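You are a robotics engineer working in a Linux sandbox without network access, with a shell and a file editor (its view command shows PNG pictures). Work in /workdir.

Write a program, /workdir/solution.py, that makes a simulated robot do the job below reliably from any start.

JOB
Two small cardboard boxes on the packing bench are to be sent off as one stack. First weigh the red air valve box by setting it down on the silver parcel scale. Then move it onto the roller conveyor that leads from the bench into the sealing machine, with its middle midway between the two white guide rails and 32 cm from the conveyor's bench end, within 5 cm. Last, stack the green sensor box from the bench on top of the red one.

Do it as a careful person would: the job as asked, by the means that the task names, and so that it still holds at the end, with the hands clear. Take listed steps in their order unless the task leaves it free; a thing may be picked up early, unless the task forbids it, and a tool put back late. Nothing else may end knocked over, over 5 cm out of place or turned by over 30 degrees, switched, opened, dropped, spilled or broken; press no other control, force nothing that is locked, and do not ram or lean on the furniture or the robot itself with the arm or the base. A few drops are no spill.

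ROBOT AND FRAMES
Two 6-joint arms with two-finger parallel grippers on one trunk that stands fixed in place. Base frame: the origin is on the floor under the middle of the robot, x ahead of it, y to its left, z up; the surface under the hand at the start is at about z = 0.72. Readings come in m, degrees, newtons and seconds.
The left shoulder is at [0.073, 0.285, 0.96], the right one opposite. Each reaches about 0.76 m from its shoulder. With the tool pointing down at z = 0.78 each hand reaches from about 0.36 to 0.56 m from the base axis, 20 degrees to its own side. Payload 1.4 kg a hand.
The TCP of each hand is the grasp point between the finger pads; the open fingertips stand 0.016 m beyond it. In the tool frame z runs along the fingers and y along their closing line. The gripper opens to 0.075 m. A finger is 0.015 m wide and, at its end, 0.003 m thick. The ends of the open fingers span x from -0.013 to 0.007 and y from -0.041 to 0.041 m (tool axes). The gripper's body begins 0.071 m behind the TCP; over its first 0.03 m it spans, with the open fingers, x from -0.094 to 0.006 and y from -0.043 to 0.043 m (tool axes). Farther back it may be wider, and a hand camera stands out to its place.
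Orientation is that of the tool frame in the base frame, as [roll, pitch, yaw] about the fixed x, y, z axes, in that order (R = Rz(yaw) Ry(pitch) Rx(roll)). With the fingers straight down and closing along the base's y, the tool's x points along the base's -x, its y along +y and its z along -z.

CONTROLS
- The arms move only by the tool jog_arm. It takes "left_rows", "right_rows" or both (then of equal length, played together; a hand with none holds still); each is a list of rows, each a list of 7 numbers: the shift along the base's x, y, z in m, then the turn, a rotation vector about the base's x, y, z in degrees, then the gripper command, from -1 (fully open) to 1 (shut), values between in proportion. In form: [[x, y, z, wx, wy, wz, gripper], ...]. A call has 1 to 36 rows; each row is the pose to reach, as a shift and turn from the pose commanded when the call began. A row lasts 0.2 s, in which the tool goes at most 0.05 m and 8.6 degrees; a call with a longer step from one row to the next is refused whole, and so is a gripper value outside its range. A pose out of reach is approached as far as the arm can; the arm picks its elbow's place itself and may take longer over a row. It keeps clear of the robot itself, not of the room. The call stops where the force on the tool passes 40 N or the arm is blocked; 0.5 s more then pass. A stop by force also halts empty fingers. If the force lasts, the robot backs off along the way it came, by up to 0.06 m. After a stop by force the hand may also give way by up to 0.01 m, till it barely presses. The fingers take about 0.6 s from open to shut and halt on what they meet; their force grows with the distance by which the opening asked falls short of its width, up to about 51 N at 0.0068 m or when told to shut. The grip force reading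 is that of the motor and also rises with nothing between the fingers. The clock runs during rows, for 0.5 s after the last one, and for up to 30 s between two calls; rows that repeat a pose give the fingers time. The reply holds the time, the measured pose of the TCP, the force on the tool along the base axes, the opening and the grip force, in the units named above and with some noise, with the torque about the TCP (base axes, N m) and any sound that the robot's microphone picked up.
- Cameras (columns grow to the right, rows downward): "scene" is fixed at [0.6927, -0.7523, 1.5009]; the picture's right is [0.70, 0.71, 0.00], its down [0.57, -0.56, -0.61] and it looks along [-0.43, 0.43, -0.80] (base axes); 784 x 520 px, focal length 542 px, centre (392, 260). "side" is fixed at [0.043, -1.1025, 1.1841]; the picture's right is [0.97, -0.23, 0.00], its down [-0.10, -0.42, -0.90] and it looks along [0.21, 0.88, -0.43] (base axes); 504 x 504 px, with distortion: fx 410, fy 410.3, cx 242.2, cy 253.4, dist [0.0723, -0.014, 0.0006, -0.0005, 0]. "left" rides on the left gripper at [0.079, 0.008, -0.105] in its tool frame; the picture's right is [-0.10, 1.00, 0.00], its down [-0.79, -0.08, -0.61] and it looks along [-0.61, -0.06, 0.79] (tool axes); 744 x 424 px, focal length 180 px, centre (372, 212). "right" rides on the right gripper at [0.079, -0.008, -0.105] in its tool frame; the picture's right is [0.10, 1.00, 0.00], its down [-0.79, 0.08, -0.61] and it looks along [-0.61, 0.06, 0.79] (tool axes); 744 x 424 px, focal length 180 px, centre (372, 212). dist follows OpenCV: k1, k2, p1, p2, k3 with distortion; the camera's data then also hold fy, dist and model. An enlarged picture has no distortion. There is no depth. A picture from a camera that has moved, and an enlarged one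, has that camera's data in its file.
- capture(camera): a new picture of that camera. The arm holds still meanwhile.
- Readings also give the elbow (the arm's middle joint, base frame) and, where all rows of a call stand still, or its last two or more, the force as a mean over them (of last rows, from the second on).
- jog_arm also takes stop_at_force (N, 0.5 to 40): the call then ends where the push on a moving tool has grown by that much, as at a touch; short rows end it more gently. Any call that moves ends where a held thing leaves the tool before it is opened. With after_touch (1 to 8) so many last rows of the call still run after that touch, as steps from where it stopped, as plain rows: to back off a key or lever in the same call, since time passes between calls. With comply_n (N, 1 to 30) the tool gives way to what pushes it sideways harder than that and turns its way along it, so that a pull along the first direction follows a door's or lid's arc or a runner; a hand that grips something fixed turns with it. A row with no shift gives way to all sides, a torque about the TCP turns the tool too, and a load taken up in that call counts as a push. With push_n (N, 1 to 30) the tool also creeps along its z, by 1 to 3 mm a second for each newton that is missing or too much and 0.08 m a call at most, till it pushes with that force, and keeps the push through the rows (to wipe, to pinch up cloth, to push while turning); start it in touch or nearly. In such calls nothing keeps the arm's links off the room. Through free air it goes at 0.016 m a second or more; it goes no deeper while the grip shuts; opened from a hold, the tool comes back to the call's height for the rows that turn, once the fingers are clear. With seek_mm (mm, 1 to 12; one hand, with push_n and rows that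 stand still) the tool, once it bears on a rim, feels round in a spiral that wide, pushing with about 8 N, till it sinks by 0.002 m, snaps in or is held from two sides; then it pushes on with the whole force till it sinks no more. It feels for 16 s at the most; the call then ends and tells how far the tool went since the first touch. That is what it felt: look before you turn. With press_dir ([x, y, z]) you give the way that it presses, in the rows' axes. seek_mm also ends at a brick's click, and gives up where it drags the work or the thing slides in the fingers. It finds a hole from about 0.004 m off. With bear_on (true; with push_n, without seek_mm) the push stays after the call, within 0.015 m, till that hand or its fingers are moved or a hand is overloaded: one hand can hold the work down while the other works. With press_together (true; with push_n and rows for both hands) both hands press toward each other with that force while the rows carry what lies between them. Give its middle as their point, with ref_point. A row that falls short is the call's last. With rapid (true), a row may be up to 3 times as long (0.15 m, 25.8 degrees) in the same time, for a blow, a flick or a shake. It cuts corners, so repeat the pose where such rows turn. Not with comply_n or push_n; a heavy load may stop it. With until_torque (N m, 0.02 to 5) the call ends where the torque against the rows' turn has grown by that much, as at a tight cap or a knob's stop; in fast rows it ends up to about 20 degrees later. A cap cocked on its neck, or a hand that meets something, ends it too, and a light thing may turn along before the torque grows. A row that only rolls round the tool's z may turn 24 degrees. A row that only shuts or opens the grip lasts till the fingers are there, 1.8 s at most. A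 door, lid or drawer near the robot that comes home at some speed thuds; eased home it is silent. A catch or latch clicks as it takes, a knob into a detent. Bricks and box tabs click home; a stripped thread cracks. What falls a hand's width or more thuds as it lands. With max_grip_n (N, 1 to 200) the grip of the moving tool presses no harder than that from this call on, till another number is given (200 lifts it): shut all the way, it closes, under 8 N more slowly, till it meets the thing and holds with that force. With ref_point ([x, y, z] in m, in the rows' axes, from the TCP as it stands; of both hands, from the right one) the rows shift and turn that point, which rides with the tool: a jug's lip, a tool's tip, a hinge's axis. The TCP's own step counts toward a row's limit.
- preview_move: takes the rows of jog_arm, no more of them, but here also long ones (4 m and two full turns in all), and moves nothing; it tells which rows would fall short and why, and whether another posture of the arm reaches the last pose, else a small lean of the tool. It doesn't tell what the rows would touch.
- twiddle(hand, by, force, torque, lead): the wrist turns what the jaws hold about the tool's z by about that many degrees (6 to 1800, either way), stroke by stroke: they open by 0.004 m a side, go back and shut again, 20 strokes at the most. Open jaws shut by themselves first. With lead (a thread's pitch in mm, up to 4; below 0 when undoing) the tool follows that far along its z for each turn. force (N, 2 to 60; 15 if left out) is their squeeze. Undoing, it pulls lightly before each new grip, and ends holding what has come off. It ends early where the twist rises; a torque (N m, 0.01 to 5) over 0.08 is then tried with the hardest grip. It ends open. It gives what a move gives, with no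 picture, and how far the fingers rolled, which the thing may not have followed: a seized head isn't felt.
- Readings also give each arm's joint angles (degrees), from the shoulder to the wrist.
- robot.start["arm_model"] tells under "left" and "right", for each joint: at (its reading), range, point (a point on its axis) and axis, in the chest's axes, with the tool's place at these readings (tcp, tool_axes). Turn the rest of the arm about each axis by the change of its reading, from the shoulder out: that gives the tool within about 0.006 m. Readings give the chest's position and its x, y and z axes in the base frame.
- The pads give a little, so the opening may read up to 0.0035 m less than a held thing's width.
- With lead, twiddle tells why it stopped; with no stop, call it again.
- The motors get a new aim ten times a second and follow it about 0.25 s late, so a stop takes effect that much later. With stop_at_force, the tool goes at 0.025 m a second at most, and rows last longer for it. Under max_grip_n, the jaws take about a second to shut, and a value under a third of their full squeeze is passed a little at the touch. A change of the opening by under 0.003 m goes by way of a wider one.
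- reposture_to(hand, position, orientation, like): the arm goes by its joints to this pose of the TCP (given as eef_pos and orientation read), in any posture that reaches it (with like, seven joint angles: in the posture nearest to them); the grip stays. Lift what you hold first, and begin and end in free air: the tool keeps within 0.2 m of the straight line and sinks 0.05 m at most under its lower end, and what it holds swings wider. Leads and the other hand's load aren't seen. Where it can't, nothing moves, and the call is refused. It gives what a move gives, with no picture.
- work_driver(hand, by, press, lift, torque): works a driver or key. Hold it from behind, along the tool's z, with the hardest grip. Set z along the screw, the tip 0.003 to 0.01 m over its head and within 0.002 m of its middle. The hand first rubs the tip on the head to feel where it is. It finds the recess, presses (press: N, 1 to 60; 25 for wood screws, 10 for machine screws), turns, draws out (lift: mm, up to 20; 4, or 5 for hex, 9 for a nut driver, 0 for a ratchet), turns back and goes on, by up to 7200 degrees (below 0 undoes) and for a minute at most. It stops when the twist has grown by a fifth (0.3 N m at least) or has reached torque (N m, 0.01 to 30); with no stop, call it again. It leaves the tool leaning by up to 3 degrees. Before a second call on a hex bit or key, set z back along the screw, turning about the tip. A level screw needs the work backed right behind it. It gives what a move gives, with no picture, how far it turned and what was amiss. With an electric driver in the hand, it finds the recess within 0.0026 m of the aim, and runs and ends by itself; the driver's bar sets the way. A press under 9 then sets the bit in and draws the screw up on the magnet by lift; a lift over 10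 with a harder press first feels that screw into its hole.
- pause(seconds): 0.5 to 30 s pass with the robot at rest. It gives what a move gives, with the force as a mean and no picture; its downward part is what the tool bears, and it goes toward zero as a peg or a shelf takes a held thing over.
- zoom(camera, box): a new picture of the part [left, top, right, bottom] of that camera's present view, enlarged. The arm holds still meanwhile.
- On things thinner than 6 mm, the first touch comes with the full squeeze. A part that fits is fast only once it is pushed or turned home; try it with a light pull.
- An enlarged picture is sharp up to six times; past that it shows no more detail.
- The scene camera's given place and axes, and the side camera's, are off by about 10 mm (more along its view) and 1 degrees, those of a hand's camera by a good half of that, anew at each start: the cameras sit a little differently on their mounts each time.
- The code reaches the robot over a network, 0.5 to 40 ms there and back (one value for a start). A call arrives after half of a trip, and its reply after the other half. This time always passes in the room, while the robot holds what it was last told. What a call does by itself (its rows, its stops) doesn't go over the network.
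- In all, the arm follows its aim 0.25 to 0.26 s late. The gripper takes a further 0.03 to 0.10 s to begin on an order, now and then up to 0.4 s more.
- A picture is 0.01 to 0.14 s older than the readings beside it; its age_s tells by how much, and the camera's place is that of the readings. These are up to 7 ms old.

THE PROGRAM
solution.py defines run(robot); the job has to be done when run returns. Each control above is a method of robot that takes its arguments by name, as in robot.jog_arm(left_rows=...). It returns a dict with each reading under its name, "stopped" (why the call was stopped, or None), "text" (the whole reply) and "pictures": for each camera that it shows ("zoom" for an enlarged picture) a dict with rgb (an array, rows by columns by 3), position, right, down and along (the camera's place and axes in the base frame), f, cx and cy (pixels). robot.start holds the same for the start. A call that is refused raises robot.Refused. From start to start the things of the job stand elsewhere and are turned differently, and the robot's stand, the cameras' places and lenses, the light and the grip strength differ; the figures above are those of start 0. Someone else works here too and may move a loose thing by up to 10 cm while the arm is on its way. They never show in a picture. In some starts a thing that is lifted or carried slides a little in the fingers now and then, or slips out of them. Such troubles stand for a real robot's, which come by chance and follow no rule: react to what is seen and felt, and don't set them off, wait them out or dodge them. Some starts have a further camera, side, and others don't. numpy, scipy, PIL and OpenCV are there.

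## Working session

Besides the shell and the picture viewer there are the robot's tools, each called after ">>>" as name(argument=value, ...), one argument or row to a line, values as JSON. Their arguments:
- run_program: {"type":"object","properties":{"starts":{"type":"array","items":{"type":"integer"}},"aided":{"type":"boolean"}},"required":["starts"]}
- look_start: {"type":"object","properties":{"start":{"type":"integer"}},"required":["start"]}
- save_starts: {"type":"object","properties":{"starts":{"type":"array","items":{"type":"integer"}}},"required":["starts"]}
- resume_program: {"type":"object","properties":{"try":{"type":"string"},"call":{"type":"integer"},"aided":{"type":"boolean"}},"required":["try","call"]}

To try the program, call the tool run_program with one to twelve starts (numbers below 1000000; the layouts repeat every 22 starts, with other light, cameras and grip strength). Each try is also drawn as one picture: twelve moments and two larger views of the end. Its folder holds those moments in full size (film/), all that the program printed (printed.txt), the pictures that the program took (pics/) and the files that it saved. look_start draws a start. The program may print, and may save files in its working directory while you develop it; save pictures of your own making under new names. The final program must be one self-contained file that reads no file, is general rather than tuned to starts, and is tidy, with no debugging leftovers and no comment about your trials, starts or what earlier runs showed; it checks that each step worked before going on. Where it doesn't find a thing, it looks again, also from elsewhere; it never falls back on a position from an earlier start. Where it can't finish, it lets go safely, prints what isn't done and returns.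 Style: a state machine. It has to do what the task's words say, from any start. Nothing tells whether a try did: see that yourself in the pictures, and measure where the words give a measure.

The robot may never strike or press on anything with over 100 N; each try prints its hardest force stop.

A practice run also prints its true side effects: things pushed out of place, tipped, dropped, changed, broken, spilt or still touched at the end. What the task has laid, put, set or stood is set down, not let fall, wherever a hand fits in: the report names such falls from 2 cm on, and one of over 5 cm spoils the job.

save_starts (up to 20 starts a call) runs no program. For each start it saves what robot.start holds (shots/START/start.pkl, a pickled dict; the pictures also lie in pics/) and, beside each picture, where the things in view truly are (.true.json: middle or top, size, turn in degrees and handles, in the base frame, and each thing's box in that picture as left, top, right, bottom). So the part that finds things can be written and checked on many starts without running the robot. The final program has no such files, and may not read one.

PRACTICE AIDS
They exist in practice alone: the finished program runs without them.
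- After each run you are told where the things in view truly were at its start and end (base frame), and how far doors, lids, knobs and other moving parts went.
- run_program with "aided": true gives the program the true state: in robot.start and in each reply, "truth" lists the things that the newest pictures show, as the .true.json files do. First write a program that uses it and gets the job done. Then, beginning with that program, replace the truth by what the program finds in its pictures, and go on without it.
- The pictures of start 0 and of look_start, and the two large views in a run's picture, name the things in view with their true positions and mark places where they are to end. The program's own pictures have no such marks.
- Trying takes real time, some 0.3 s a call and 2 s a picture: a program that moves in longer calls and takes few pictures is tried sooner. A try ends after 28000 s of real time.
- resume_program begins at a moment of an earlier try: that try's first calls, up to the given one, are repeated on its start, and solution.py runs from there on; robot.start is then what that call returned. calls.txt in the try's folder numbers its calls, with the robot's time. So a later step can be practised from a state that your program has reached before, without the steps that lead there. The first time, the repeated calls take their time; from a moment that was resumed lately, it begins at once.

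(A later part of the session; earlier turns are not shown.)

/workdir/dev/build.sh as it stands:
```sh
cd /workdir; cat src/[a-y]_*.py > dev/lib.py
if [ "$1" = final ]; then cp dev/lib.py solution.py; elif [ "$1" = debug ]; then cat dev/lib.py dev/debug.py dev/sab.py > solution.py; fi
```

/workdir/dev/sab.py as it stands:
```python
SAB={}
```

>>> run_program(
  starts=[1100,1101,1102,1103,1104,1105,1106,1107,1108,1109,1110],
)

```text
start 1100: the program ran to its end; ended at 112 s after 81 calls; force stops 0; side effects: none; picture: runs/030_start1100/film.png
truly, at the start (base frame, m): parts pack middle [0.392, -0.288, 0.747], turned 16.0 degrees; parcel scale pan top [0.462, -0.533, 0.74], turned 90.0 degrees; infeed conveyor top [0.025, -0.536, 0.72], turned 90.0 degrees; parts pack middle [0.614, -0.358, 0.742], turned -100.0 degrees; measuring jug middle [0.45, 0.18, 0.794], turned 70.0 degrees; second infeed roller middle [0.247, -0.568, 0.698], turned to 0.0 degrees (shut 0.0, open 360.0); first infeed roller middle [0.308, -0.568, 0.698], turned to 0.0 degrees (shut 0.0, open 360.0); parcel scale middle [0.48, -0.533, 0.731], turned 90.0 degrees; third infeed roller middle [0.185, -0.568, 0.698], turned to 0.0 degrees (shut 0.0, open 360.0); fourth infeed roller middle [0.124, -0.568, 0.698], turned to 0.0 degrees (shut 0.0, open 360.0); parcel scale tare button middle [0.566, -0.478, 0.741], slid to -0.0 (shut 0.0, open 0.002)
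truly, at the end (base frame, m): parts pack middle [0.031, -0.542, 0.745], turned 0.0 degrees; parcel scale pan top [0.462, -0.533, 0.74], turned 90.0 degrees; infeed conveyor top [0.025, -0.536, 0.72], turned 90.0 degrees; parts pack middle [0.029, -0.547, 0.79], turned -2.0 degrees; pen pot middle [0.43, 0.59, 0.771], turned 90.0 degrees; measuring jug middle [0.45, 0.18, 0.794], turned 70.0 degrees; spray bottle trigger middle [0.595, 0.558, 0.947], turned to -0.0 degrees (shut 0.0, open 20.0); first infeed roller middle [0.308, -0.568, 0.698], turned to 0.0 degrees (shut 0.0, open 360.0); second infeed roller middle [0.247, -0.568, 0.698], turned to 0.0 degrees (shut 0.0, open 360.0); parcel scale middle [0.48, -0.533, 0.731], turned 90.0 degrees; third infeed roller middle [0.185, -0.568, 0.698], turned to 0.0 degrees (shut 0.0, open 360.0); parcel scale tare button middle [0.566, -0.478, 0.741], slid to -0.0 (shut 0.0, open 0.002); fourth infeed roller middle [0.124, -0.568, 0.698], turned to 0.0 degrees (shut 0.0, open 360.0); spray bottle middle [0.63, 0.57, 0.857], turned 20.0 degrees
truly, parts that move: second infeed roller turns from 0 (shut) to 360 (open) degrees: 0 at the start, 0 to 0 on the way, 0 at the end; first infeed roller turns from 0 (shut) to 360 (open) degrees: 0 at the start, 0 to 0 on the way, 0 at the end; third infeed roller turns from 0 (shut) to 360 (open) degrees: 0 at the start, 0 to 0 on the way, 0 at the end; fourth infeed roller turns from 0 (shut) to 360 (open) degrees: 0 at the start, 0 to 0 on the way, 0 at the end; parcel scale tare button slides from 0 (shut) to 2 (open) mm: -0 at the start, -0 to -0 on the way, -0 at the end; spray bottle trigger turns from 0 (shut) to 20 (open) degrees: -0 at the start, -0 to -0 on the way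, -0 at the end; fifth infeed roller turns from 0 (shut) to 360 (open) degrees: 0 at the start, 0 to 0 on the way, 0 at the end; sixth infeed roller turns from 0 (shut) to 360 (open) degrees: 0 at the start, 0 to 0 on the way, 0 at the end
The red box is weighed.
Done: the red box is weighed and lies on the conveyor, with the green box on top.

start 1101: the program ran to its end; ended at 115 s after 85 calls; force stops 0; side effects: none; picture: runs/030_start1101/film.png
truly, at the start (base frame, m): parts pack middle [0.452, -0.229, 0.747], turned -171.0 degrees; parcel scale pan top [0.425, -0.55, 0.74], turned 90.0 degrees; infeed conveyor top [0.025, -0.586, 0.72], turned 90.0 degrees; parts pack middle [0.592, -0.365, 0.742], turned 110.0 degrees; measuring jug middle [0.45, 0.13, 0.794], turned 70.0 degrees; parcel scale middle [0.443, -0.55, 0.731], turned 90.0 degrees; first infeed roller middle [0.308, -0.618, 0.698], turned to 0.0 degrees (shut 0.0, open 360.0); parcel scale tare button middle [0.529, -0.495, 0.741], slid to -0.0 (shut 0.0, open 0.002); second infeed roller middle [0.247, -0.618, 0.698], turned to 0.0 degrees (shut 0.0, open 360.0); third infeed roller middle [0.185, -0.618, 0.698], turned to 0.0 degrees (shut 0.0, open 360.0); fourth infeed roller middle [0.124, -0.618, 0.698], turned to 0.0 degrees (shut 0.0, open 360.0); fifth infeed roller middle [0.062, -0.618, 0.698], turned to 0.0 degrees (shut 0.0, open 360.0); sixth infeed roller middle [0.001, -0.618, 0.698], turned to 0.0 degrees (shut 0.0, open 360.0)
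truly, at the end (base frame, m): parts pack middle [0.033, -0.588, 0.745], turned 180.0 degrees; parcel scale pan top [0.425, -0.55, 0.74], turned 90.0 degrees; infeed conveyor top [0.025, -0.586, 0.72], turned 90.0 degrees; parts pack middle [0.044, -0.588, 0.79], turned 0.0 degrees; pen pot middle [0.43, 0.54, 0.771], turned 90.0 degrees; spray bottle trigger middle [0.595, 0.508, 0.947], turned to -0.0 degrees (shut 0.0, open 20.0); parcel scale middle [0.443, -0.55, 0.731], turned 90.0 degrees; measuring jug middle [0.45, 0.13, 0.794], turned 70.0 degrees; parcel scale tare button middle [0.529, -0.495, 0.741], slid to -0.0 (shut 0.0, open 0.002); first infeed roller middle [0.308, -0.618, 0.698], turned to 0.0 degrees (shut 0.0, open 360.0); second infeed roller middle [0.247, -0.618, 0.698], turned to 0.0 degrees (shut 0.0, open 360.0); spray bottle middle [0.63, 0.52, 0.857], turned 20.0 degrees; third infeed roller middle [0.185, -0.618, 0.698], turned to 0.0 degrees (shut 0.0, open 360.0)
truly, parts that move: first infeed roller turns from 0 (shut) to 360 (open) degrees: 0 at the start, 0 to 0 on the way, 0 at the end; parcel scale tare button slides from 0 (shut) to 2 (open) mm: -0 at the start, -0 to -0 on the way, -0 at the end; second infeed roller turns from 0 (shut) to 360 (open) degrees: 0 at the start, 0 to 0 on the way, 0 at the end; third infeed roller turns from 0 (shut) to 360 (open) degrees: 0 at the start, 0 to 0 on the way, 0 at the end; fourth infeed roller turns from 0 (shut) to 360 (open) degrees: 0 at the start, 0 to 0 on the way, 0 at the end; fifth infeed roller turns from 0 (shut) to 360 (open) degrees: 0 at the start, 0 to 0 on the way, 0 at the end; sixth infeed roller turns from 0 (shut) to 360 (open) degrees: 0 at the start, 0 to 0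 on the way, -0 at the end; spray bottle trigger turns from 0 (shut) to 20 (open) degrees: -0 at the start, -0 to -0 on the way, -0 at the end
The red box is weighed.
Done: the red box is weighed and lies on the conveyor, with the green box on top.

start 1102: the program ran to its end; ended at 171 s after 123 calls; force stops 0; side effects: none; picture: runs/030_start1102/film.png
truly, at the start (base frame, m): parts pack middle [0.564, -0.245, 0.747], turned 109.0 degrees; parcel scale pan top [0.549, -0.5, 0.74], turned 90.0 degrees; infeed conveyor top [0.075, -0.537, 0.72], turned 90.0 degrees; parts pack middle [0.726, -0.233, 0.742], turned 56.0 degrees; measuring jug middle [0.5, 0.18, 0.794], turned 70.0 degrees; second infeed roller middle [0.297, -0.568, 0.698], turned to 0.0 degrees (shut 0.0, open 360.0); first infeed roller middle [0.358, -0.568, 0.698], turned to 0.0 degrees (shut 0.0, open 360.0); third infeed roller middle [0.235, -0.568, 0.698], turned to 0.0 degrees (shut 0.0, open 360.0); fourth infeed roller middle [0.174, -0.568, 0.698], turned to 0.0 degrees (shut 0.0, open 360.0); parcel scale middle [0.567, -0.5, 0.731], turned 90.0 degrees; fifth infeed roller middle [0.112, -0.568, 0.698], turned to 0.0 degrees (shut 0.0, open 360.0)
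truly, at the end (base frame, m): parts pack middle [0.09, -0.539, 0.745], turned 179.0 degrees; parcel scale pan top [0.549, -0.5, 0.74], turned 90.0 degrees; infeed conveyor top [0.075, -0.537, 0.72], turned 90.0 degrees; parts pack middle [0.087, -0.537, 0.79], turned -1.0 degrees; pen pot middle [0.48, 0.59, 0.771], turned 90.0 degrees; measuring jug middle [0.5, 0.18, 0.794], turned 70.0 degrees; second infeed roller middle [0.297, -0.568, 0.698], turned to 0.0 degrees (shut 0.0, open 360.0); third infeed roller middle [0.235, -0.568, 0.698], turned to 0.0 degrees (shut 0.0, open 360.0); first infeed roller middle [0.358, -0.568, 0.698], turned to 0.0 degrees (shut 0.0, open 360.0); fourth infeed roller middle [0.174, -0.568, 0.698], turned to 0.0 degrees (shut 0.0, open 360.0); spray bottle trigger middle [0.646, 0.557, 0.947], turned to -0.0 degrees (shut 0.0, open 20.0); fifth infeed roller middle [0.112, -0.568, 0.698], turned to -0.1 degrees (shut 0.0, open 360.0); parcel scale middle [0.567, -0.5, 0.731], turned 90.0 degrees
truly, parts that move: second infeed roller turns from 0 (shut) to 360 (open) degrees: 0 at the start, 0 to 0 on the way, 0 at the end; first infeed roller turns from 0 (shut) to 360 (open) degrees: 0 at the start, 0 to 0 on the way, 0 at the end; third infeed roller turns from 0 (shut) to 360 (open) degrees: 0 at the start, 0 to 0 on the way, 0 at the end; fourth infeed roller turns from 0 (shut) to 360 (open) degrees: 0 at the start, 0 to 0 on the way, 0 at the end; fifth infeed roller turns from 0 (shut) to 360 (open) degrees: 0 at the start, -0.1 to 0 on the way, -0.1 at the end; spray bottle trigger turns from 0 (shut) to 20 (open) degrees: -0 at the start, -0 to -0 on the way, -0 at the end; sixth infeed roller turns from 0 (shut)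 to 360 (open) degrees: 0 at the start, 0 to 0 on the way, -0 at the end; seventh infeed roller turns from 0 (shut) to 360 (open) degrees: 0 at the start, 0 to 0 on the way, 0 at the end
The red box is weighed.
Done: the red box is weighed and lies on the conveyor, with the green box on top.

start 1103: the program ran to its end; ended at 154 s after 117 calls; force stops 0; side effects: none; picture: runs/030_start1103/film.png
truly, at the start (base frame, m): parts pack middle [0.444, 0.148, 0.747], turned -39.0 degrees; parcel scale pan top [0.599, 0.054, 0.74], turned 135.0 degrees; infeed conveyor top [0.362, -0.326, 0.72], turned 135.0 degrees; parts pack middle [0.535, 0.346, 0.742], turned -147.0 degrees; third infeed roller middle [0.497, -0.235, 0.698], turned to 0.0 degrees (shut 0.0, open 360.0); second infeed roller middle [0.541, -0.192, 0.698], turned to 0.0 degrees (shut 0.0, open 360.0); fourth infeed roller middle [0.454, -0.279, 0.698], turned to 0.0 degrees (shut 0.0, open 360.0); first infeed roller middle [0.584, -0.148, 0.698], turned to 0.0 degrees (shut 0.0, open 360.0); fifth infeed roller middle [0.41, -0.322, 0.698], turned to 0.0 degrees (shut 0.0, open 360.0); parcel scale middle [0.612, 0.067, 0.731], turned 135.0 degrees; sixth infeed roller middle [0.367, -0.366, 0.698], turned to 0.0 degrees (shut 0.0, open 360.0); measuring jug middle [0.192, 0.521, 0.794], turned 148.0 degrees; seventh infeed roller middle [0.323, -0.409, 0.698], turned to 0.0 degrees (shut 0.0, open 360.0); parcel scale tare button middle [0.634, 0.167, 0.741], slid to -0.0 (shut 0.0, open 0.002)
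truly, at the end (base frame, m): parts pack middle [0.365, -0.316, 0.745], turned 43.0 degrees; parcel scale pan top [0.599, 0.054, 0.74], turned 135.0 degrees; infeed conveyor top [0.362, -0.326, 0.72], turned 135.0 degrees; parts pack middle [0.366, -0.319, 0.79], turned -137.0 degrees; measuring jug middle [0.192, 0.521, 0.794], turned 148.0 degrees; sixth infeed roller middle [0.367, -0.366, 0.698], turned to 0.0 degrees (shut 0.0, open 360.0); seventh infeed roller middle [0.323, -0.409, 0.698], turned to 0.0 degrees (shut 0.0, open 360.0); fifth infeed roller middle [0.41, -0.322, 0.698], turned to -0.1 degrees (shut 0.0, open 360.0); eighth infeed roller middle [0.28, -0.453, 0.698], turned to 0.0 degrees (shut 0.0, open 360.0); fourth infeed roller middle [0.454, -0.279, 0.698], turned to 0.0 degrees (shut 0.0, open 360.0); ninth infeed roller middle [0.236, -0.496, 0.698], turned to 0.0 degrees (shut 0.0, open 360.0); third infeed roller middle [0.497, -0.235, 0.698], turned to 0.0 degrees (shut 0.0, open 360.0); flap kicker middle [0.082, -0.593, 1.141], turned to -0.0 degrees (shut 0.0, open 92.0); plain side flap of box a-twelve middle [0.626, 0.52, 1.025], turned to -5.0 degrees (shut 90.0, open -10.0); tenth infeed roller middle [0.193, -0.54, 0.698], turned to 0.0 degrees (shut 0.0, open 360.0); second infeed roller middle [0.541, -0.192, 0.698], turned to 0.0 degrees (shut 0.0, open 360.0)
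truly, parts that move: third infeed roller turns from 0 (shut) to 360 (open) degrees: 0 at the start, 0 to 0 on the way, 0 at the end; second infeed roller turns from 0 (shut) to 360 (open) degrees: 0 at the start, 0 to 0 on the way, 0 at the end; fourth infeed roller turns from 0 (shut) to 360 (open) degrees: 0 at the start, 0 to 0 on the way, 0 at the end; first infeed roller turns from 0 (shut) to 360 (open) degrees: 0 at the start, 0 to 0 on the way, 0 at the end; fifth infeed roller turns from 0 (shut) to 360 (open) degrees: 0 at the start, -0.1 to 0 on the way, -0.1 at the end; sixth infeed roller turns from 0 (shut) to 360 (open) degrees: 0 at the start, 0 to 0 on the way, 0 at the end; seventh infeed roller turns from 0 (shut) to 360 (open) degrees: 0 at the start, 0 to 0 on the way, 0 at the end; parcel scale tare button slides from 0 (shut) to 2 (open) mm: -0 at the start, -0 to -0 on the way, -0 at the end
The red box is weighed.
Done: the red box is weighed and lies on the conveyor, with the green box on top.

start 1104: the program ran to its end; ended at 185 s after 151 calls; force stops 0; side effects: none; picture: runs/030_start1104/film.png
truly, at the start (base frame, m): parts pack middle [0.417, -0.289, 0.747], turned 93.0 degrees; parcel scale pan top [0.423, -0.5, 0.74], turned 90.0 degrees; infeed conveyor top [0.025, -0.536, 0.72], turned 90.0 degrees; parts pack middle [0.548, -0.278, 0.742], turned 168.0 degrees; measuring jug middle [0.45, 0.18, 0.794], turned 70.0 degrees; parcel scale middle [0.441, -0.5, 0.731], turned 90.0 degrees; second infeed roller middle [0.247, -0.568, 0.698], turned to 0.0 degrees (shut 0.0, open 360.0); first infeed roller middle [0.308, -0.568, 0.698], turned to 0.0 degrees (shut 0.0, open 360.0); parcel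 scale tare button middle [0.527, -0.445, 0.741], slid to -0.0 (shut 0.0, open 0.002); third infeed roller middle [0.185, -0.568, 0.698], turned to 0.0 degrees (shut 0.0, open 360.0); fourth infeed roller middle [0.124, -0.568, 0.698], turned to 0.0 degrees (shut 0.0, open 360.0); fifth infeed roller middle [0.062, -0.568, 0.698], turned to 0.0 degrees (shut 0.0, open 360.0)
truly, at the end (base frame, m): parts pack middle [0.033, -0.539, 0.745], turned -3.0 degrees; parcel scale pan top [0.423, -0.5, 0.74], turned 90.0 degrees; infeed conveyor top [0.025, -0.536, 0.72], turned 90.0 degrees; parts pack middle [0.033, -0.543, 0.79], turned -4.0 degrees; pen pot middle [0.43, 0.59, 0.771], turned 90.0 degrees; measuring jug middle [0.45, 0.18, 0.794], turned 70.0 degrees; parcel scale middle [0.441, -0.5, 0.731], turned 90.0 degrees; spray bottle trigger middle [0.595, 0.558, 0.947], turned to -0.0 degrees (shut 0.0, open 20.0); parcel scale tare button middle [0.527, -0.445, 0.741], slid to -0.0 (shut 0.0, open 0.002); first infeed roller middle [0.308, -0.568, 0.698], turned to 0.0 degrees (shut 0.0, open 360.0); second infeed roller middle [0.247, -0.568, 0.698], turned to 0.0 degrees (shut 0.0, open 360.0); third infeed roller middle [0.185, -0.568, 0.698], turned to 0.0 degrees (shut 0.0, open 360.0); fourth infeed roller middle [0.124, -0.568, 0.698], turned to 0.0 degrees (shut 0.0, open 360.0); spray bottle middle [0.63, 0.57, 0.857], turned 20.0 degrees
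truly, parts that move: second infeed roller turns from 0 (shut) to 360 (open) degrees: 0 at the start, 0 to 0 on the way, 0 at the end; first infeed roller turns from 0 (shut) to 360 (open) degrees: 0 at the start, 0 to 0 on the way, 0 at the end; parcel scale tare button slides from 0 (shut) to 2 (open) mm: -0 at the start, -0 to -0 on the way, -0 at the end; third infeed roller turns from 0 (shut) to 360 (open) degrees: 0 at the start, 0 to 0 on the way, 0 at the end; fourth infeed roller turns from 0 (shut) to 360 (open) degrees: 0 at the start, 0 to 0 on the way, 0 at the end; fifth infeed roller turns from 0 (shut) to 360 (open) degrees: 0 at the start, 0 to 0 on the way, -0 at the end; spray bottle trigger turns from 0 (shut) to 20 (open) degrees: -0 at the start, -0 to -0 on the way, -0 at the end; sixth infeed roller turns from 0 (shut) to 360 (open) degrees: 0 at the start, 0 to 0 on the way, -0 at the end
grasp: the arm fell short
The red box is weighed.
Done: the red box is weighed and lies on the conveyor, with the green box on top.

start 1105: the program ran to its end; ended at 165 s after 121 calls; force stops 0; side effects: none; picture: runs/030_start1105/film.png
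truly, at the start (base frame, m): parts pack middle [0.383, 0.222, 0.747], turned -16.0 degrees; parcel scale pan top [0.569, 0.312, 0.74], turned 180.0 degrees; infeed conveyor top [0.536, -0.125, 0.72], turned 180.0 degrees; parts pack middle [0.314, 0.389, 0.742], turned -97.0 degrees; plain side flap of box a-twelve middle [0.125, 0.66, 1.025], turned to -5.0 degrees (shut 90.0, open -10.0); parcel scale tare button middle [0.514, 0.416, 0.741], slid to -0.0 (shut 0.0, open 0.002); third infeed roller middle [0.568, 0.035, 0.698], turned to 0.0 degrees (shut 0.0, open 360.0); fourth infeed roller middle [0.568, -0.027, 0.698], turned to 0.0 degrees (shut 0.0, open 360.0); sealed parcel middle [0.53, 0.6, 0.772], turned -177.0 degrees; second infeed roller middle [0.568, 0.096, 0.698], turned to 0.0 degrees (shut 0.0, open 360.0); fifth infeed roller middle [0.568, -0.088, 0.698], turned to 0.0 degrees (shut 0.0, open 360.0); parcel scale middle [0.569, 0.33, 0.731], turned 180.0 degrees; first infeed roller middle [0.568, 0.158, 0.698], turned to 0.0 degrees (shut 0.0, open 360.0); sixth infeed roller middle [0.568, -0.15, 0.698], turned to 0.0 degrees (shut 0.0, open 360.0); far end flap of box a-twelve middle [0.363, 0.823, 1.023], turned to -3.0 degrees (shut 90.0, open -10.0); seventh infeed roller middle [0.568, -0.211, 0.698], turned to 0.0 degrees (shut 0.0, open 360.0)
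truly, at the end (base frame, m): parts pack middle [0.538, -0.124, 0.745], turned 110.0 degrees; parcel scale pan top [0.569, 0.312, 0.74], turned 180.0 degrees; infeed conveyor top [0.536, -0.125, 0.72], turned 180.0 degrees; parts pack middle [0.537, -0.123, 0.79], turned 111.0 degrees; plain side flap of box a-twelve middle [0.125, 0.66, 1.025], turned to -5.0 degrees (shut 90.0, open -10.0); flap kicker middle [0.527, -0.512, 1.141], turned to -0.0 degrees (shut 0.0, open 92.0); parcel scale tare button middle [0.514, 0.416, 0.741], slid to -0.0 (shut 0.0, open 0.002); sealed parcel middle [0.53, 0.6, 0.772], turned -177.0 degrees; near end flap of the unmarked box middle [0.536, -0.607, 0.949], turned to 86.7 degrees (shut 90.0, open -10.0); eighth infeed roller middle [0.568, -0.272, 0.698], turned to 0.0 degrees (shut 0.0, open 360.0); ninth infeed roller middle [0.568, -0.334, 0.698], turned to 0.0 degrees (shut 0.0, open 360.0); seventh infeed roller middle [0.568, -0.211, 0.698], turned to 0.0 degrees (shut 0.0, open 360.0); parcel scale middle [0.569, 0.33, 0.731], turned 180.0 degrees; tenth infeed roller middle [0.568, -0.395, 0.698], turned to 0.0 degrees (shut 0.0, open 360.0); far end flap of box a-twelve middle [0.363, 0.823, 1.023], turned to -3.0 degrees (shut 90.0, open -10.0); sixth infeed roller middle [0.568, -0.15, 0.698], turned to 0.0 degrees (shut 0.0, open 360.0)
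truly, parts that move: plain side flap of box a-twelve turns from 90 (shut) to -10 (open) degrees: -5 at the start, -5 to -5 on the way, -5 at the end; parcel scale tare button slides from 0 (shut) to 2 (open) mm: -0 at the start, -0 to -0 on the way, -0 at the end; third infeed roller turns from 0 (shut) to 360 (open) degrees: 0 at the start, 0 to 0 on the way, 0 at the end; fourth infeed roller turns from 0 (shut) to 360 (open) degrees: 0 at the start, 0 to 0 on the way, 0 at the end; second infeed roller turns from 0 (shut) to 360 (open) degrees: 0 at the start, 0 to 0 on the way, 0 at the end; fifth infeed roller turns from 0 (shut) to 360 (open) degrees: 0 at the start, 0 to 0 on the way, -0 at the end; first infeed roller turns from 0 (shut) to 360 (open) degrees: 0 at the start, 0 to 1.5 on the way, 1.5 at the end; sixth infeed roller turns from 0 (shut) to 360 (open) degrees: 0 at the start, 0 to 0 on the way, 0 at the end
The red box is weighed.
approach: the arm fell short
grasp: stopped in row 1 (left hand): the held thing left the tool; the commanded pose is now the measured one
The red box has left the hand.
set_down: stopped in row 10 (left hand): the held thing left the tool; the commanded pose is now the measured one
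The red box has left the hand.
Done: the red box is weighed and lies on the conveyor, with the green box on top.

start 1106: the program ran to its end; ended at 115 s after 85 calls; force stops 0; side effects: none; picture: runs/030_start1106/film.png
truly, at the start (base frame, m): parts pack middle [0.52, -0.29, 0.747], turned -12.0 degrees; parcel scale pan top [0.512, -0.44, 0.74], turned 90.0 degrees; infeed conveyor top [0.075, -0.537, 0.72], turned 90.0 degrees; parts pack middle [0.589, -0.091, 0.742], turned 73.0 degrees; parcel scale middle [0.53, -0.44, 0.731], turned 90.0 degrees; first infeed roller middle [0.358, -0.568, 0.698], turned to 0.0 degrees (shut 0.0, open 360.0); second infeed roller middle [0.297, -0.568, 0.698], turned to 0.0 degrees (shut 0.0, open 360.0); measuring jug middle [0.5, 0.18, 0.794], turned 70.0 degrees; parcel scale tare button middle [0.616, -0.385, 0.741], slid to -0.0 (shut 0.0, open 0.002); third infeed roller middle [0.235, -0.568, 0.698], turned to 0.0 degrees (shut 0.0, open 360.0); fourth infeed roller middle [0.174, -0.568, 0.698], turned to 0.0 degrees (shut 0.0, open 360.0); fifth infeed roller middle [0.112, -0.568, 0.698], turned to 0.0 degrees (shut 0.0, open 360.0); sixth infeed roller middle [0.051, -0.568, 0.698], turned to 0.0 degrees (shut 0.0, open 360.0)
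truly, at the end (base frame, m): parts pack middle [0.081, -0.541, 0.745], turned -178.0 degrees; parcel scale pan top [0.512, -0.44, 0.74], turned 90.0 degrees; infeed conveyor top [0.075, -0.537, 0.72], turned 90.0 degrees; parts pack middle [0.085, -0.541, 0.79], turned -178.0 degrees; pen pot middle [0.48, 0.59, 0.771], turned 90.0 degrees; parcel scale middle [0.53, -0.44, 0.731], turned 90.0 degrees; measuring jug middle [0.5, 0.18, 0.794], turned 70.0 degrees; second infeed roller middle [0.297, -0.568, 0.698], turned to 0.0 degrees (shut 0.0, open 360.0); third infeed roller middle [0.235, -0.568, 0.698], turned to 0.0 degrees (shut 0.0, open 360.0); first infeed roller middle [0.358, -0.568, 0.698], turned to 0.0 degrees (shut 0.0, open 360.0); fourth infeed roller middle [0.174, -0.568, 0.698], turned to 0.0 degrees (shut 0.0, open 360.0); spray bottle trigger middle [0.646, 0.557, 0.947], turned to -0.0 degrees (shut 0.0, open 20.0); parcel scale tare button middle [0.616, -0.385, 0.741], slid to -0.0 (shut 0.0, open 0.002); fifth infeed roller middle [0.112, -0.568, 0.698], turned to -0.0 degrees (shut 0.0, open 360.0)
truly, parts that move: first infeed roller turns from 0 (shut) to 360 (open) degrees: 0 at the start, 0 to 0 on the way, 0 at the end; second infeed roller turns from 0 (shut) to 360 (open) degrees: 0 at the start, 0 to 0 on the way, 0 at the end; parcel scale tare button slides from 0 (shut) to 2 (open) mm: -0 at the start, -0 to -0 on the way, -0 at the end; third infeed roller turns from 0 (shut) to 360 (open) degrees: 0 at the start, 0 to 0 on the way, 0 at the end; fourth infeed roller turns from 0 (shut) to 360 (open) degrees: 0 at the start, 0 to 0 on the way, 0 at the end; fifth infeed roller turns from 0 (shut) to 360 (open) degrees: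 0 at the start, 0 to 0 on the way, -0 at the end; sixth infeed roller turns from 0 (shut) to 360 (open) degrees: 0 at the start, 0 to 0 on the way, 0 at the end; spray bottle trigger turns from 0 (shut) to 20 (open) degrees: -0 at the start, -0 to -0 on the way, -0 at the end
The red box is weighed.
Done: the red box is weighed and lies on the conveyor, with the green box on top.

start 1107: the program ran to its end; ended at 139 s after 103 calls; force stops 0; side effects: none; picture: runs/030_start1107/film.png
truly, at the start (base frame, m): parts pack middle [0.483, -0.136, 0.747], turned -10.0 degrees; parcel scale pan top [0.462, -0.451, 0.74], turned 90.0 degrees; infeed conveyor top [0.025, -0.537, 0.72], turned 90.0 degrees; parts pack middle [0.437, -0.256, 0.742], turned 17.0 degrees; measuring jug middle [0.45, 0.18, 0.794], turned 70.0 degrees; parcel scale middle [0.48, -0.451, 0.731], turned 90.0 degrees; parcel scale tare button middle [0.566, -0.396, 0.741], slid to -0.0 (shut 0.0, open 0.002); first infeed roller middle [0.308, -0.568, 0.698], turned to 0.0 degrees (shut 0.0, open 360.0); second infeed roller middle [0.247, -0.568, 0.698], turned to 0.0 degrees (shut 0.0, open 360.0); third infeed roller middle [0.185, -0.568, 0.698], turned to 0.0 degrees (shut 0.0, open 360.0); fourth infeed roller middle [0.124, -0.568, 0.698], turned to 0.0 degrees (shut 0.0, open 360.0); fifth infeed roller middle [0.062, -0.568, 0.698], turned to 0.0 degrees (shut 0.0, open 360.0); sixth infeed roller middle [0.001, -0.568, 0.698], turned to 0.0 degrees (shut 0.0, open 360.0)
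truly, at the end (base frame, m): parts pack middle [0.029, -0.537, 0.745], turned 1.0 degrees; parcel scale pan top [0.462, -0.451, 0.74], turned 90.0 degrees; infeed conveyor top [0.025, -0.537, 0.72], turned 90.0 degrees; parts pack middle [0.033, -0.54, 0.79], turned 2.0 degrees; pen pot middle [0.43, 0.59, 0.771], turned 90.0 degrees; parcel scale middle [0.48, -0.451, 0.731], turned 90.0 degrees; measuring jug middle [0.45, 0.18, 0.794], turned 70.0 degrees; spray bottle trigger middle [0.596, 0.557, 0.947], turned to -0.0 degrees (shut 0.0, open 20.0); parcel scale tare button middle [0.566, -0.396, 0.741], slid to -0.0 (shut 0.0, open 0.002); first infeed roller middle [0.308, -0.568, 0.698], turned to 0.0 degrees (shut 0.0, open 360.0); second infeed roller middle [0.247, -0.568, 0.698], turned to 0.0 degrees (shut 0.0, open 360.0); third infeed roller middle [0.185, -0.568, 0.698], turned to 0.0 degrees (shut 0.0, open 360.0); fourth infeed roller middle [0.124, -0.568, 0.698], turned to 0.0 degrees (shut 0.0, open 360.0)
truly, parts that move: parcel scale tare button slides from 0 (shut) to 2 (open) mm: -0 at the start, -0 to -0 on the way, -0 at the end; first infeed roller turns from 0 (shut) to 360 (open) degrees: 0 at the start, 0 to 0 on the way, 0 at the end; second infeed roller turns from 0 (shut) to 360 (open) degrees: 0 at the start, 0 to 0 on the way, 0 at the end; third infeed roller turns from 0 (shut) to 360 (open) degrees: 0 at the start, 0 to 0 on the way, 0 at the end; fourth infeed roller turns from 0 (shut) to 360 (open) degrees: 0 at the start, 0 to 0 on the way, 0 at the end; fifth infeed roller turns from 0 (shut) to 360 (open) degrees: 0 at the start, 0 to 0 on the way, 0 at the end; sixth infeed roller turns from 0 (shut) to 360 (open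) degrees: 0 at the start, 0 to 0 on the way, 0 at the end; spray bottle trigger turns from 0 (shut) to 20 (open) degrees: -0 at the start, -0 to -0 on the way, -0 at the end
The red box is weighed.
Done: the red box is weighed and lies on the conveyor, with the green box on top.

start 1108: the program ran to its end; ended at 118 s after 87 calls; force stops 0; side effects: none; picture: runs/030_start1108/film.png
truly, at the start (base frame, m): parts pack middle [0.442, -0.379, 0.747], turned 24.0 degrees; parcel scale pan top [0.512, -0.538, 0.74], turned 90.0 degrees; infeed conveyor top [0.075, -0.537, 0.72], turned 90.0 degrees; parts pack middle [0.597, -0.248, 0.742], turned 16.0 degrees; second infeed roller middle [0.297, -0.568, 0.698], turned to 0.0 degrees (shut 0.0, open 360.0); first infeed roller middle [0.358, -0.568, 0.698], turned to 0.0 degrees (shut 0.0, open 360.0); third infeed roller middle [0.235, -0.568, 0.698], turned to 0.0 degrees (shut 0.0, open 360.0); measuring jug middle [0.5, 0.18, 0.794], turned 70.0 degrees; fourth infeed roller middle [0.174, -0.568, 0.698], turned to 0.0 degrees (shut 0.0, open 360.0); parcel scale middle [0.53, -0.538, 0.731], turned 90.0 degrees; fifth infeed roller middle [0.112, -0.568, 0.698], turned to 0.0 degrees (shut 0.0, open 360.0); parcel scale tare button middle [0.616, -0.483, 0.741], slid to -0.0 (shut 0.0, open 0.002); sixth infeed roller middle [0.051, -0.568, 0.698], turned to 0.0 degrees (shut 0.0, open 360.0); seventh infeed roller middle [-0.011, -0.568, 0.698], turned to 0.0 degrees (shut 0.0, open 360.0)
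truly, at the end (base frame, m): parts pack middle [0.084, -0.537, 0.745], turned 0.0 degrees; parcel scale pan top [0.512, -0.538, 0.74], turned 90.0 degrees; infeed conveyor top [0.075, -0.537, 0.72], turned 90.0 degrees; parts pack middle [0.082, -0.537, 0.79], turned 0.0 degrees; pen pot middle [0.48, 0.59, 0.771], turned 90.0 degrees; measuring jug middle [0.5, 0.18, 0.794], turned 70.0 degrees; second infeed roller middle [0.297, -0.568, 0.698], turned to 0.0 degrees (shut 0.0, open 360.0); third infeed roller middle [0.235, -0.568, 0.698], turned to 0.0 degrees (shut 0.0, open 360.0); first infeed roller middle [0.358, -0.568, 0.698], turned to 0.0 degrees (shut 0.0, open 360.0); fourth infeed roller middle [0.174, -0.568, 0.698], turned to 0.0 degrees (shut 0.0, open 360.0); spray bottle trigger middle [0.646, 0.557, 0.947], turned to -0.0 degrees (shut 0.0, open 20.0); fifth infeed roller middle [0.112, -0.568, 0.698], turned to 0.0 degrees (shut 0.0, open 360.0); parcel scale middle [0.53, -0.538, 0.731], turned 90.0 degrees
truly, parts that move: second infeed roller turns from 0 (shut) to 360 (open) degrees: 0 at the start, 0 to 0 on the way, 0 at the end; first infeed roller turns from 0 (shut) to 360 (open) degrees: 0 at the start, 0 to 0 on the way, 0 at the end; third infeed roller turns from 0 (shut) to 360 (open) degrees: 0 at the start, 0 to 0 on the way, 0 at the end; fourth infeed roller turns from 0 (shut) to 360 (open) degrees: 0 at the start, 0 to 0 on the way, 0 at the end; fifth infeed roller turns from 0 (shut) to 360 (open) degrees: 0 at the start, 0 to 0 on the way, 0 at the end; parcel scale tare button slides from 0 (shut) to 2 (open) mm: -0 at the start, -0 to -0 on the way, -0 at the end; sixth infeed roller turns from 0 (shut) to 360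 (open) degrees: 0 at the start, 0 to 0.1 on the way, 0.1 at the end; seventh infeed roller turns from 0 (shut) to 360 (open) degrees: 0 at the start, 0 to 0 on the way, 0 at the end
The red box is weighed.
Done: the red box is weighed and lies on the conveyor, with the green box on top.

start 1109: the program ran to its end; ended at 154 s after 118 calls; force stops 0; side effects: none; picture: runs/030_start1109/film.png
truly, at the start (base frame, m): parts pack middle [0.517, -0.263, 0.747], turned 75.0 degrees; parcel scale pan top [0.562, -0.444, 0.74], turned 90.0 degrees; infeed conveyor top [0.125, -0.536, 0.72], turned 90.0 degrees; parts pack middle [0.683, -0.16, 0.742], turned -100.0 degrees; measuring jug middle [0.55, 0.18, 0.794], turned 70.0 degrees; fourth infeed roller middle [0.224, -0.568, 0.698], turned to 0.0 degrees (shut 0.0, open 360.0); third infeed roller middle [0.285, -0.568, 0.698], turned to 0.0 degrees (shut 0.0, open 360.0); fifth infeed roller middle [0.162, -0.568, 0.698], turned to 0.0 degrees (shut 0.0, open 360.0); second infeed roller middle [0.347, -0.568, 0.698], turned to 0.0 degrees (shut 0.0, open 360.0); sixth infeed roller middle [0.101, -0.568, 0.698], turned to 0.0 degrees (shut 0.0, open 360.0); first infeed roller middle [0.408, -0.568, 0.698], turned to 0.0 degrees (shut 0.0, open 360.0); seventh infeed roller middle [0.039, -0.568, 0.698], turned to 0.0 degrees (shut 0.0, open 360.0)
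truly, at the end (base frame, m): parts pack middle [0.13, -0.53, 0.745], turned -1.0 degrees; parcel scale pan top [0.562, -0.444, 0.74], turned 90.0 degrees; infeed conveyor top [0.125, -0.536, 0.72], turned 90.0 degrees; parts pack middle [0.13, -0.533, 0.79], turned 178.0 degrees; third infeed roller middle [0.285, -0.568, 0.698], turned to 0.0 degrees (shut 0.0, open 360.0); fourth infeed roller middle [0.224, -0.568, 0.698], turned to 0.0 degrees (shut 0.0, open 360.0); pen pot middle [0.53, 0.59, 0.771], turned 90.0 degrees; second infeed roller middle [0.347, -0.568, 0.698], turned to 0.0 degrees (shut 0.0, open 360.0); fifth infeed roller middle [0.162, -0.568, 0.698], turned to -0.0 degrees (shut 0.0, open 360.0); first infeed roller middle [0.408, -0.568, 0.698], turned to 0.0 degrees (shut 0.0, open 360.0); parcel scale middle [0.58, -0.444, 0.731], turned 90.0 degrees; measuring jug middle [0.55, 0.18, 0.794], turned 70.0 degrees; sixth infeed roller middle [0.101, -0.568, 0.698], turned to -0.0 degrees (shut 0.0, open 360.0)
truly, parts that move: fourth infeed roller turns from 0 (shut) to 360 (open) degrees: 0 at the start, 0 to 0 on the way, 0 at the end; third infeed roller turns from 0 (shut) to 360 (open) degrees: 0 at the start, 0 to 0 on the way, 0 at the end; fifth infeed roller turns from 0 (shut) to 360 (open) degrees: 0 at the start, 0 to 0 on the way, -0 at the end; second infeed roller turns from 0 (shut) to 360 (open) degrees: 0 at the start, 0 to 0 on the way, 0 at the end; sixth infeed roller turns from 0 (shut) to 360 (open) degrees: 0 at the start, 0 to 0 on the way, -0 at the end; first infeed roller turns from 0 (shut) to 360 (open) degrees: 0 at the start, 0 to 0 on the way, 0 at the end; seventh infeed roller turns from 0 (shut) to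 360 (open) degrees: 0 at the start, 0 to 0 on the way, 0 at the end; eighth infeed roller turns from 0 (shut) to 360 (open) degrees: 0 at the start, 0 to 0 on the way, 0 at the end
The red box is weighed.
Done: the red box is weighed and lies on the conveyor, with the green box on top.

start 1110: the program ran to its end; ended at 185 s after 142 calls; force stops 0; side effects: none; picture: runs/030_start1110/film.png
truly, at the start (base frame, m): parts pack middle [0.478, -0.267, 0.747], turned -65.0 degrees; parcel scale pan top [0.562, -0.457, 0.74], turned 90.0 degrees; infeed conveyor top [0.125, -0.536, 0.72], turned 90.0 degrees; parts pack middle [0.661, -0.25, 0.742], turned -166.0 degrees; measuring jug middle [0.55, 0.18, 0.794], turned 70.0 degrees; fourth infeed roller middle [0.224, -0.568, 0.698], turned to 0.0 degrees (shut 0.0, open 360.0); third infeed roller middle [0.285, -0.568, 0.698], turned to 0.0 degrees (shut 0.0, open 360.0); fifth infeed roller middle [0.162, -0.568, 0.698], turned to 0.0 degrees (shut 0.0, open 360.0); second infeed roller middle [0.347, -0.568, 0.698], turned to 0.0 degrees (shut 0.0, open 360.0); sixth infeed roller middle [0.101, -0.568, 0.698], turned to 0.0 degrees (shut 0.0, open 360.0); first infeed roller middle [0.408, -0.568, 0.698], turned to 0.0 degrees (shut 0.0, open 360.0)
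truly, at the end (base frame, m): parts pack middle [0.13, -0.53, 0.745], turned 179.0 degrees; parcel scale pan top [0.562, -0.457, 0.74], turned 90.0 degrees; infeed conveyor top [0.125, -0.536, 0.72], turned 90.0 degrees; parts pack middle [0.127, -0.528, 0.79], turned 178.0 degrees; third infeed roller middle [0.285, -0.568, 0.698], turned to 0.0 degrees (shut 0.0, open 360.0); fourth infeed roller middle [0.224, -0.568, 0.698], turned to 0.0 degrees (shut 0.0, open 360.0); second infeed roller middle [0.347, -0.568, 0.698], turned to 0.0 degrees (shut 0.0, open 360.0); pen pot middle [0.53, 0.59, 0.771], turned 90.0 degrees; fifth infeed roller middle [0.162, -0.568, 0.698], turned to -0.0 degrees (shut 0.0, open 360.0); first infeed roller middle [0.408, -0.568, 0.698], turned to 0.0 degrees (shut 0.0, open 360.0); measuring jug middle [0.55, 0.18, 0.794], turned 70.0 degrees; parcel scale middle [0.58, -0.457, 0.731], turned 90.0 degrees; sixth infeed roller middle [0.101, -0.568, 0.698], turned to 0.1 degrees (shut 0.0, open 360.0)
truly, parts that move: fourth infeed roller turns from 0 (shut) to 360 (open) degrees: 0 at the start, 0 to 0 on the way, 0 at the end; third infeed roller turns from 0 (shut) to 360 (open) degrees: 0 at the start, 0 to 0 on the way, 0 at the end; fifth infeed roller turns from 0 (shut) to 360 (open) degrees: 0 at the start, 0 to 0 on the way, -0 at the end; second infeed roller turns from 0 (shut) to 360 (open) degrees: 0 at the start, 0 to 0 on the way, 0 at the end; sixth infeed roller turns from 0 (shut) to 360 (open) degrees: 0 at the start, 0 to 0.1 on the way, 0.1 at the end; first infeed roller turns from 0 (shut) to 360 (open) degrees: 0 at the start, 0 to 0 on the way, 0 at the end; seventh infeed roller turns from 0 (shut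) to 360 (open) degrees: 0 at the start, 0 to 0 on the way, 0 at the end; eighth infeed roller turns from 0 (shut) to 360 (open) degrees: 0 at the start, 0 to 0 on the way, 0 at the end
carry: stopped in row 6 (right hand): the held thing left the tool; the commanded pose is now the measured one
The red box has left the hand.
set_down: stopped in row 8 (right hand): the held thing left the tool; the commanded pose is now the measured one
The red box has left the hand.
carry: stopped in row 6 (right hand): the held thing left the tool; the commanded pose is now the measured one
The red box has left the hand.
The red box is weighed.
Done: the red box is weighed and lies on the conveyor, with the green box on top.
```

View /workdir/runs/030_start1105/film.png

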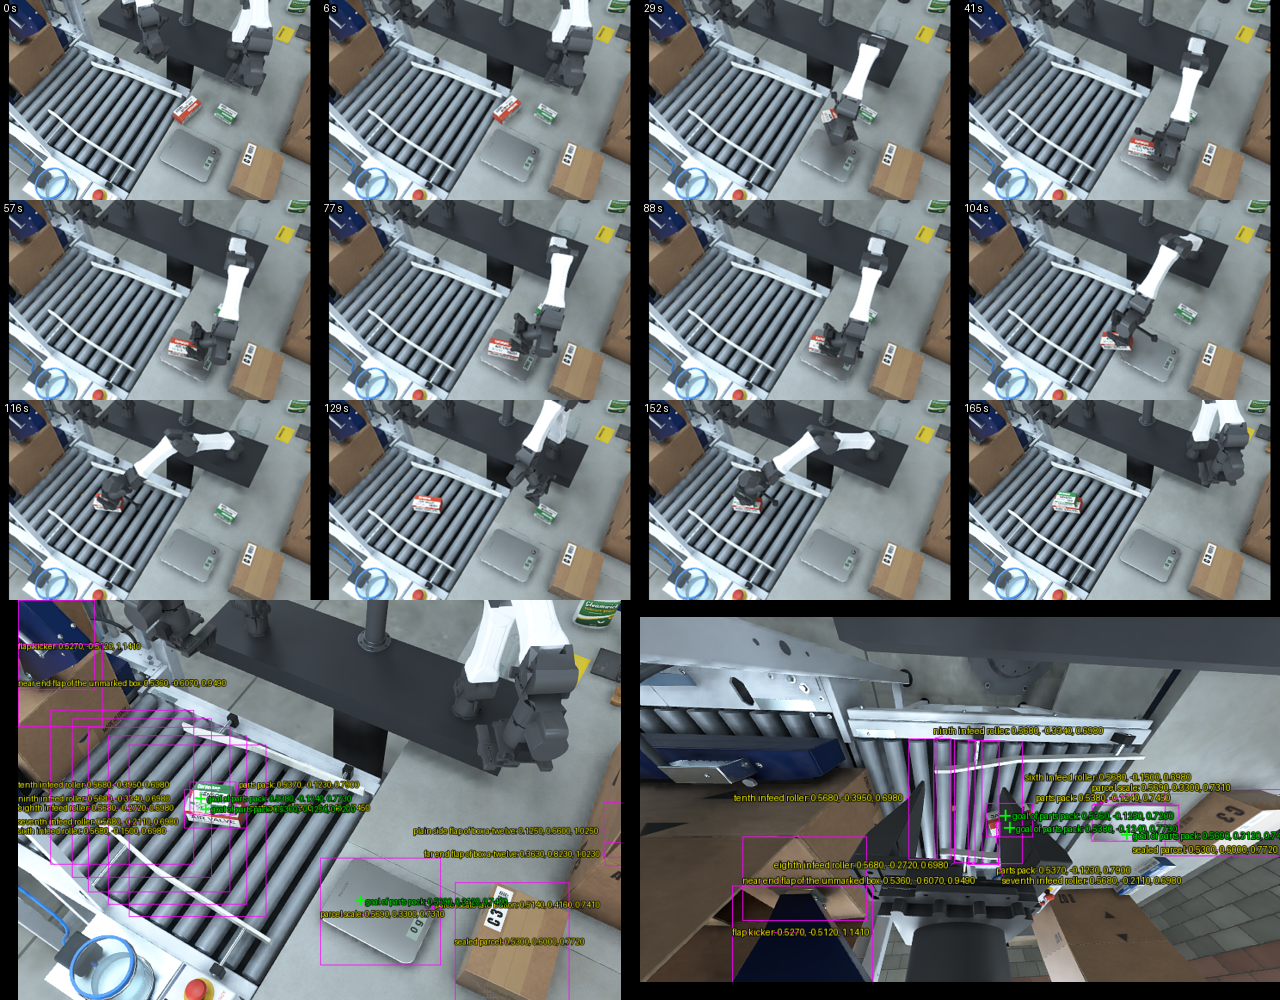

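```bash
cd /workdir && ls runs/030_start1104 runs/030_start1104/pics | head -30; sed -n 1,45p runs/030_start1104/calls.txt | tr '\n' ';'
```

```text
runs/030_start1104:
calls.txt
film
film.png
pics
printed.txt
solution.py

runs/030_start1104/pics:
000_left.json
000_left.png
000_right.json
000_right.png
000_scene.json
000_scene.png
000_side.json
000_side.png
001_scene.json
001_scene.png
005_right.json
005_right.png
008_right.json
008_right.png
011_right.json
011_right.png
019_right.json
019_right.png
022_right.json
022_right.png
024_right.json
1 0.1 s capture;2 6.9 s jog_arm;3 9.0 s jog_arm;4 9.0 s capture;5 13.2 s jog_arm;6 13.2 s capture;7 14.6 s jog_arm;8 15.3 s jog_arm;9 15.4 s capture;10 17.5 s jog_arm;11 19.0 s pause;12 20.1 s jog_arm;13 22.1 s jog_arm;14 24.4 s jog_arm;15 24.4 s capture;16 25.8 s jog_arm;17 26.5 s jog_arm;18 26.5 s capture;19 28.7 s jog_arm;20 28.7 s capture;21 30.5 s jog_arm;22 31.6 s jog_arm;23 32.3 s jog_arm;24 32.3 s capture;25 35.4 s jog_arm;26 35.5 s capture;27 38.2 s jog_arm;28 38.2 s capture;29 40.4 s jog_arm;30 41.9 s jog_arm;31 43.0 s jog_arm;32 44.1 s jog_arm;33 45.0 s jog_arm;34 46.3 s jog_arm;35 48.2 s jog_arm;36 50.7 s pause;37 50.7 s capture;38 52.7 s jog_arm;39 52.7 s capture;40 54.2 s jog_arm;41 54.9 s jog_arm;42 54.9 s capture;43 57.1 s jog_arm;44 57.8 s jog_arm;45 57.8 s capture;
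```

```bash
cd /workdir && python - <<'E'
import cv2,numpy as np,glob
F=sorted(glob.glob('runs/030_start1104/pics/*_right.png'))[2:8]; ims=[]
for f in F:
    im=cv2.imread(f)[60:340,222:522].copy(); cv2.putText(im,f[-13:-10],(5,20),0,0.7,(0,255,255),2); ims.append(im)
cv2.imwrite('dev/views.png',np.vstack([np.hstack(ims[:3]),np.hstack(ims[3:])]))
E
```

```text
(no output)
```

View /workdir/dev/views.png

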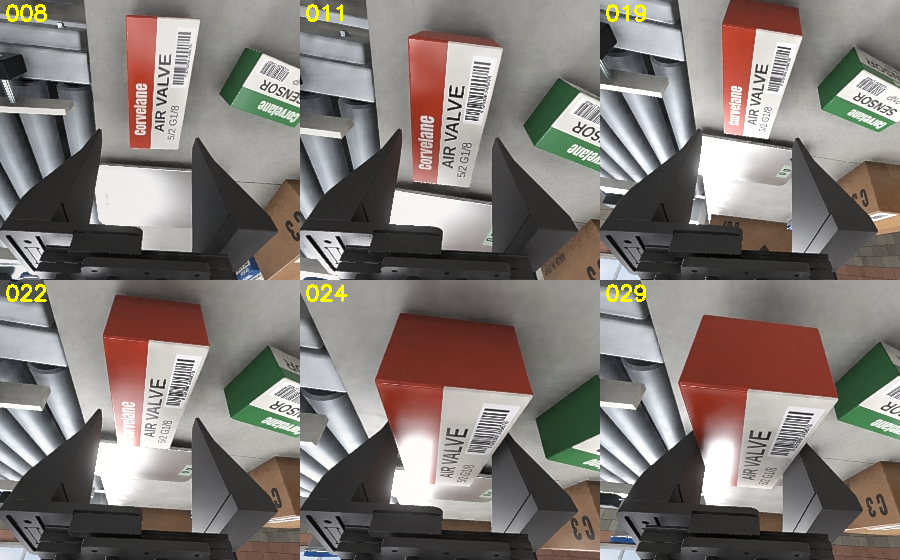

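```bash
cd /workdir && sh dev/build.sh debug
```

```text
(no output)
```

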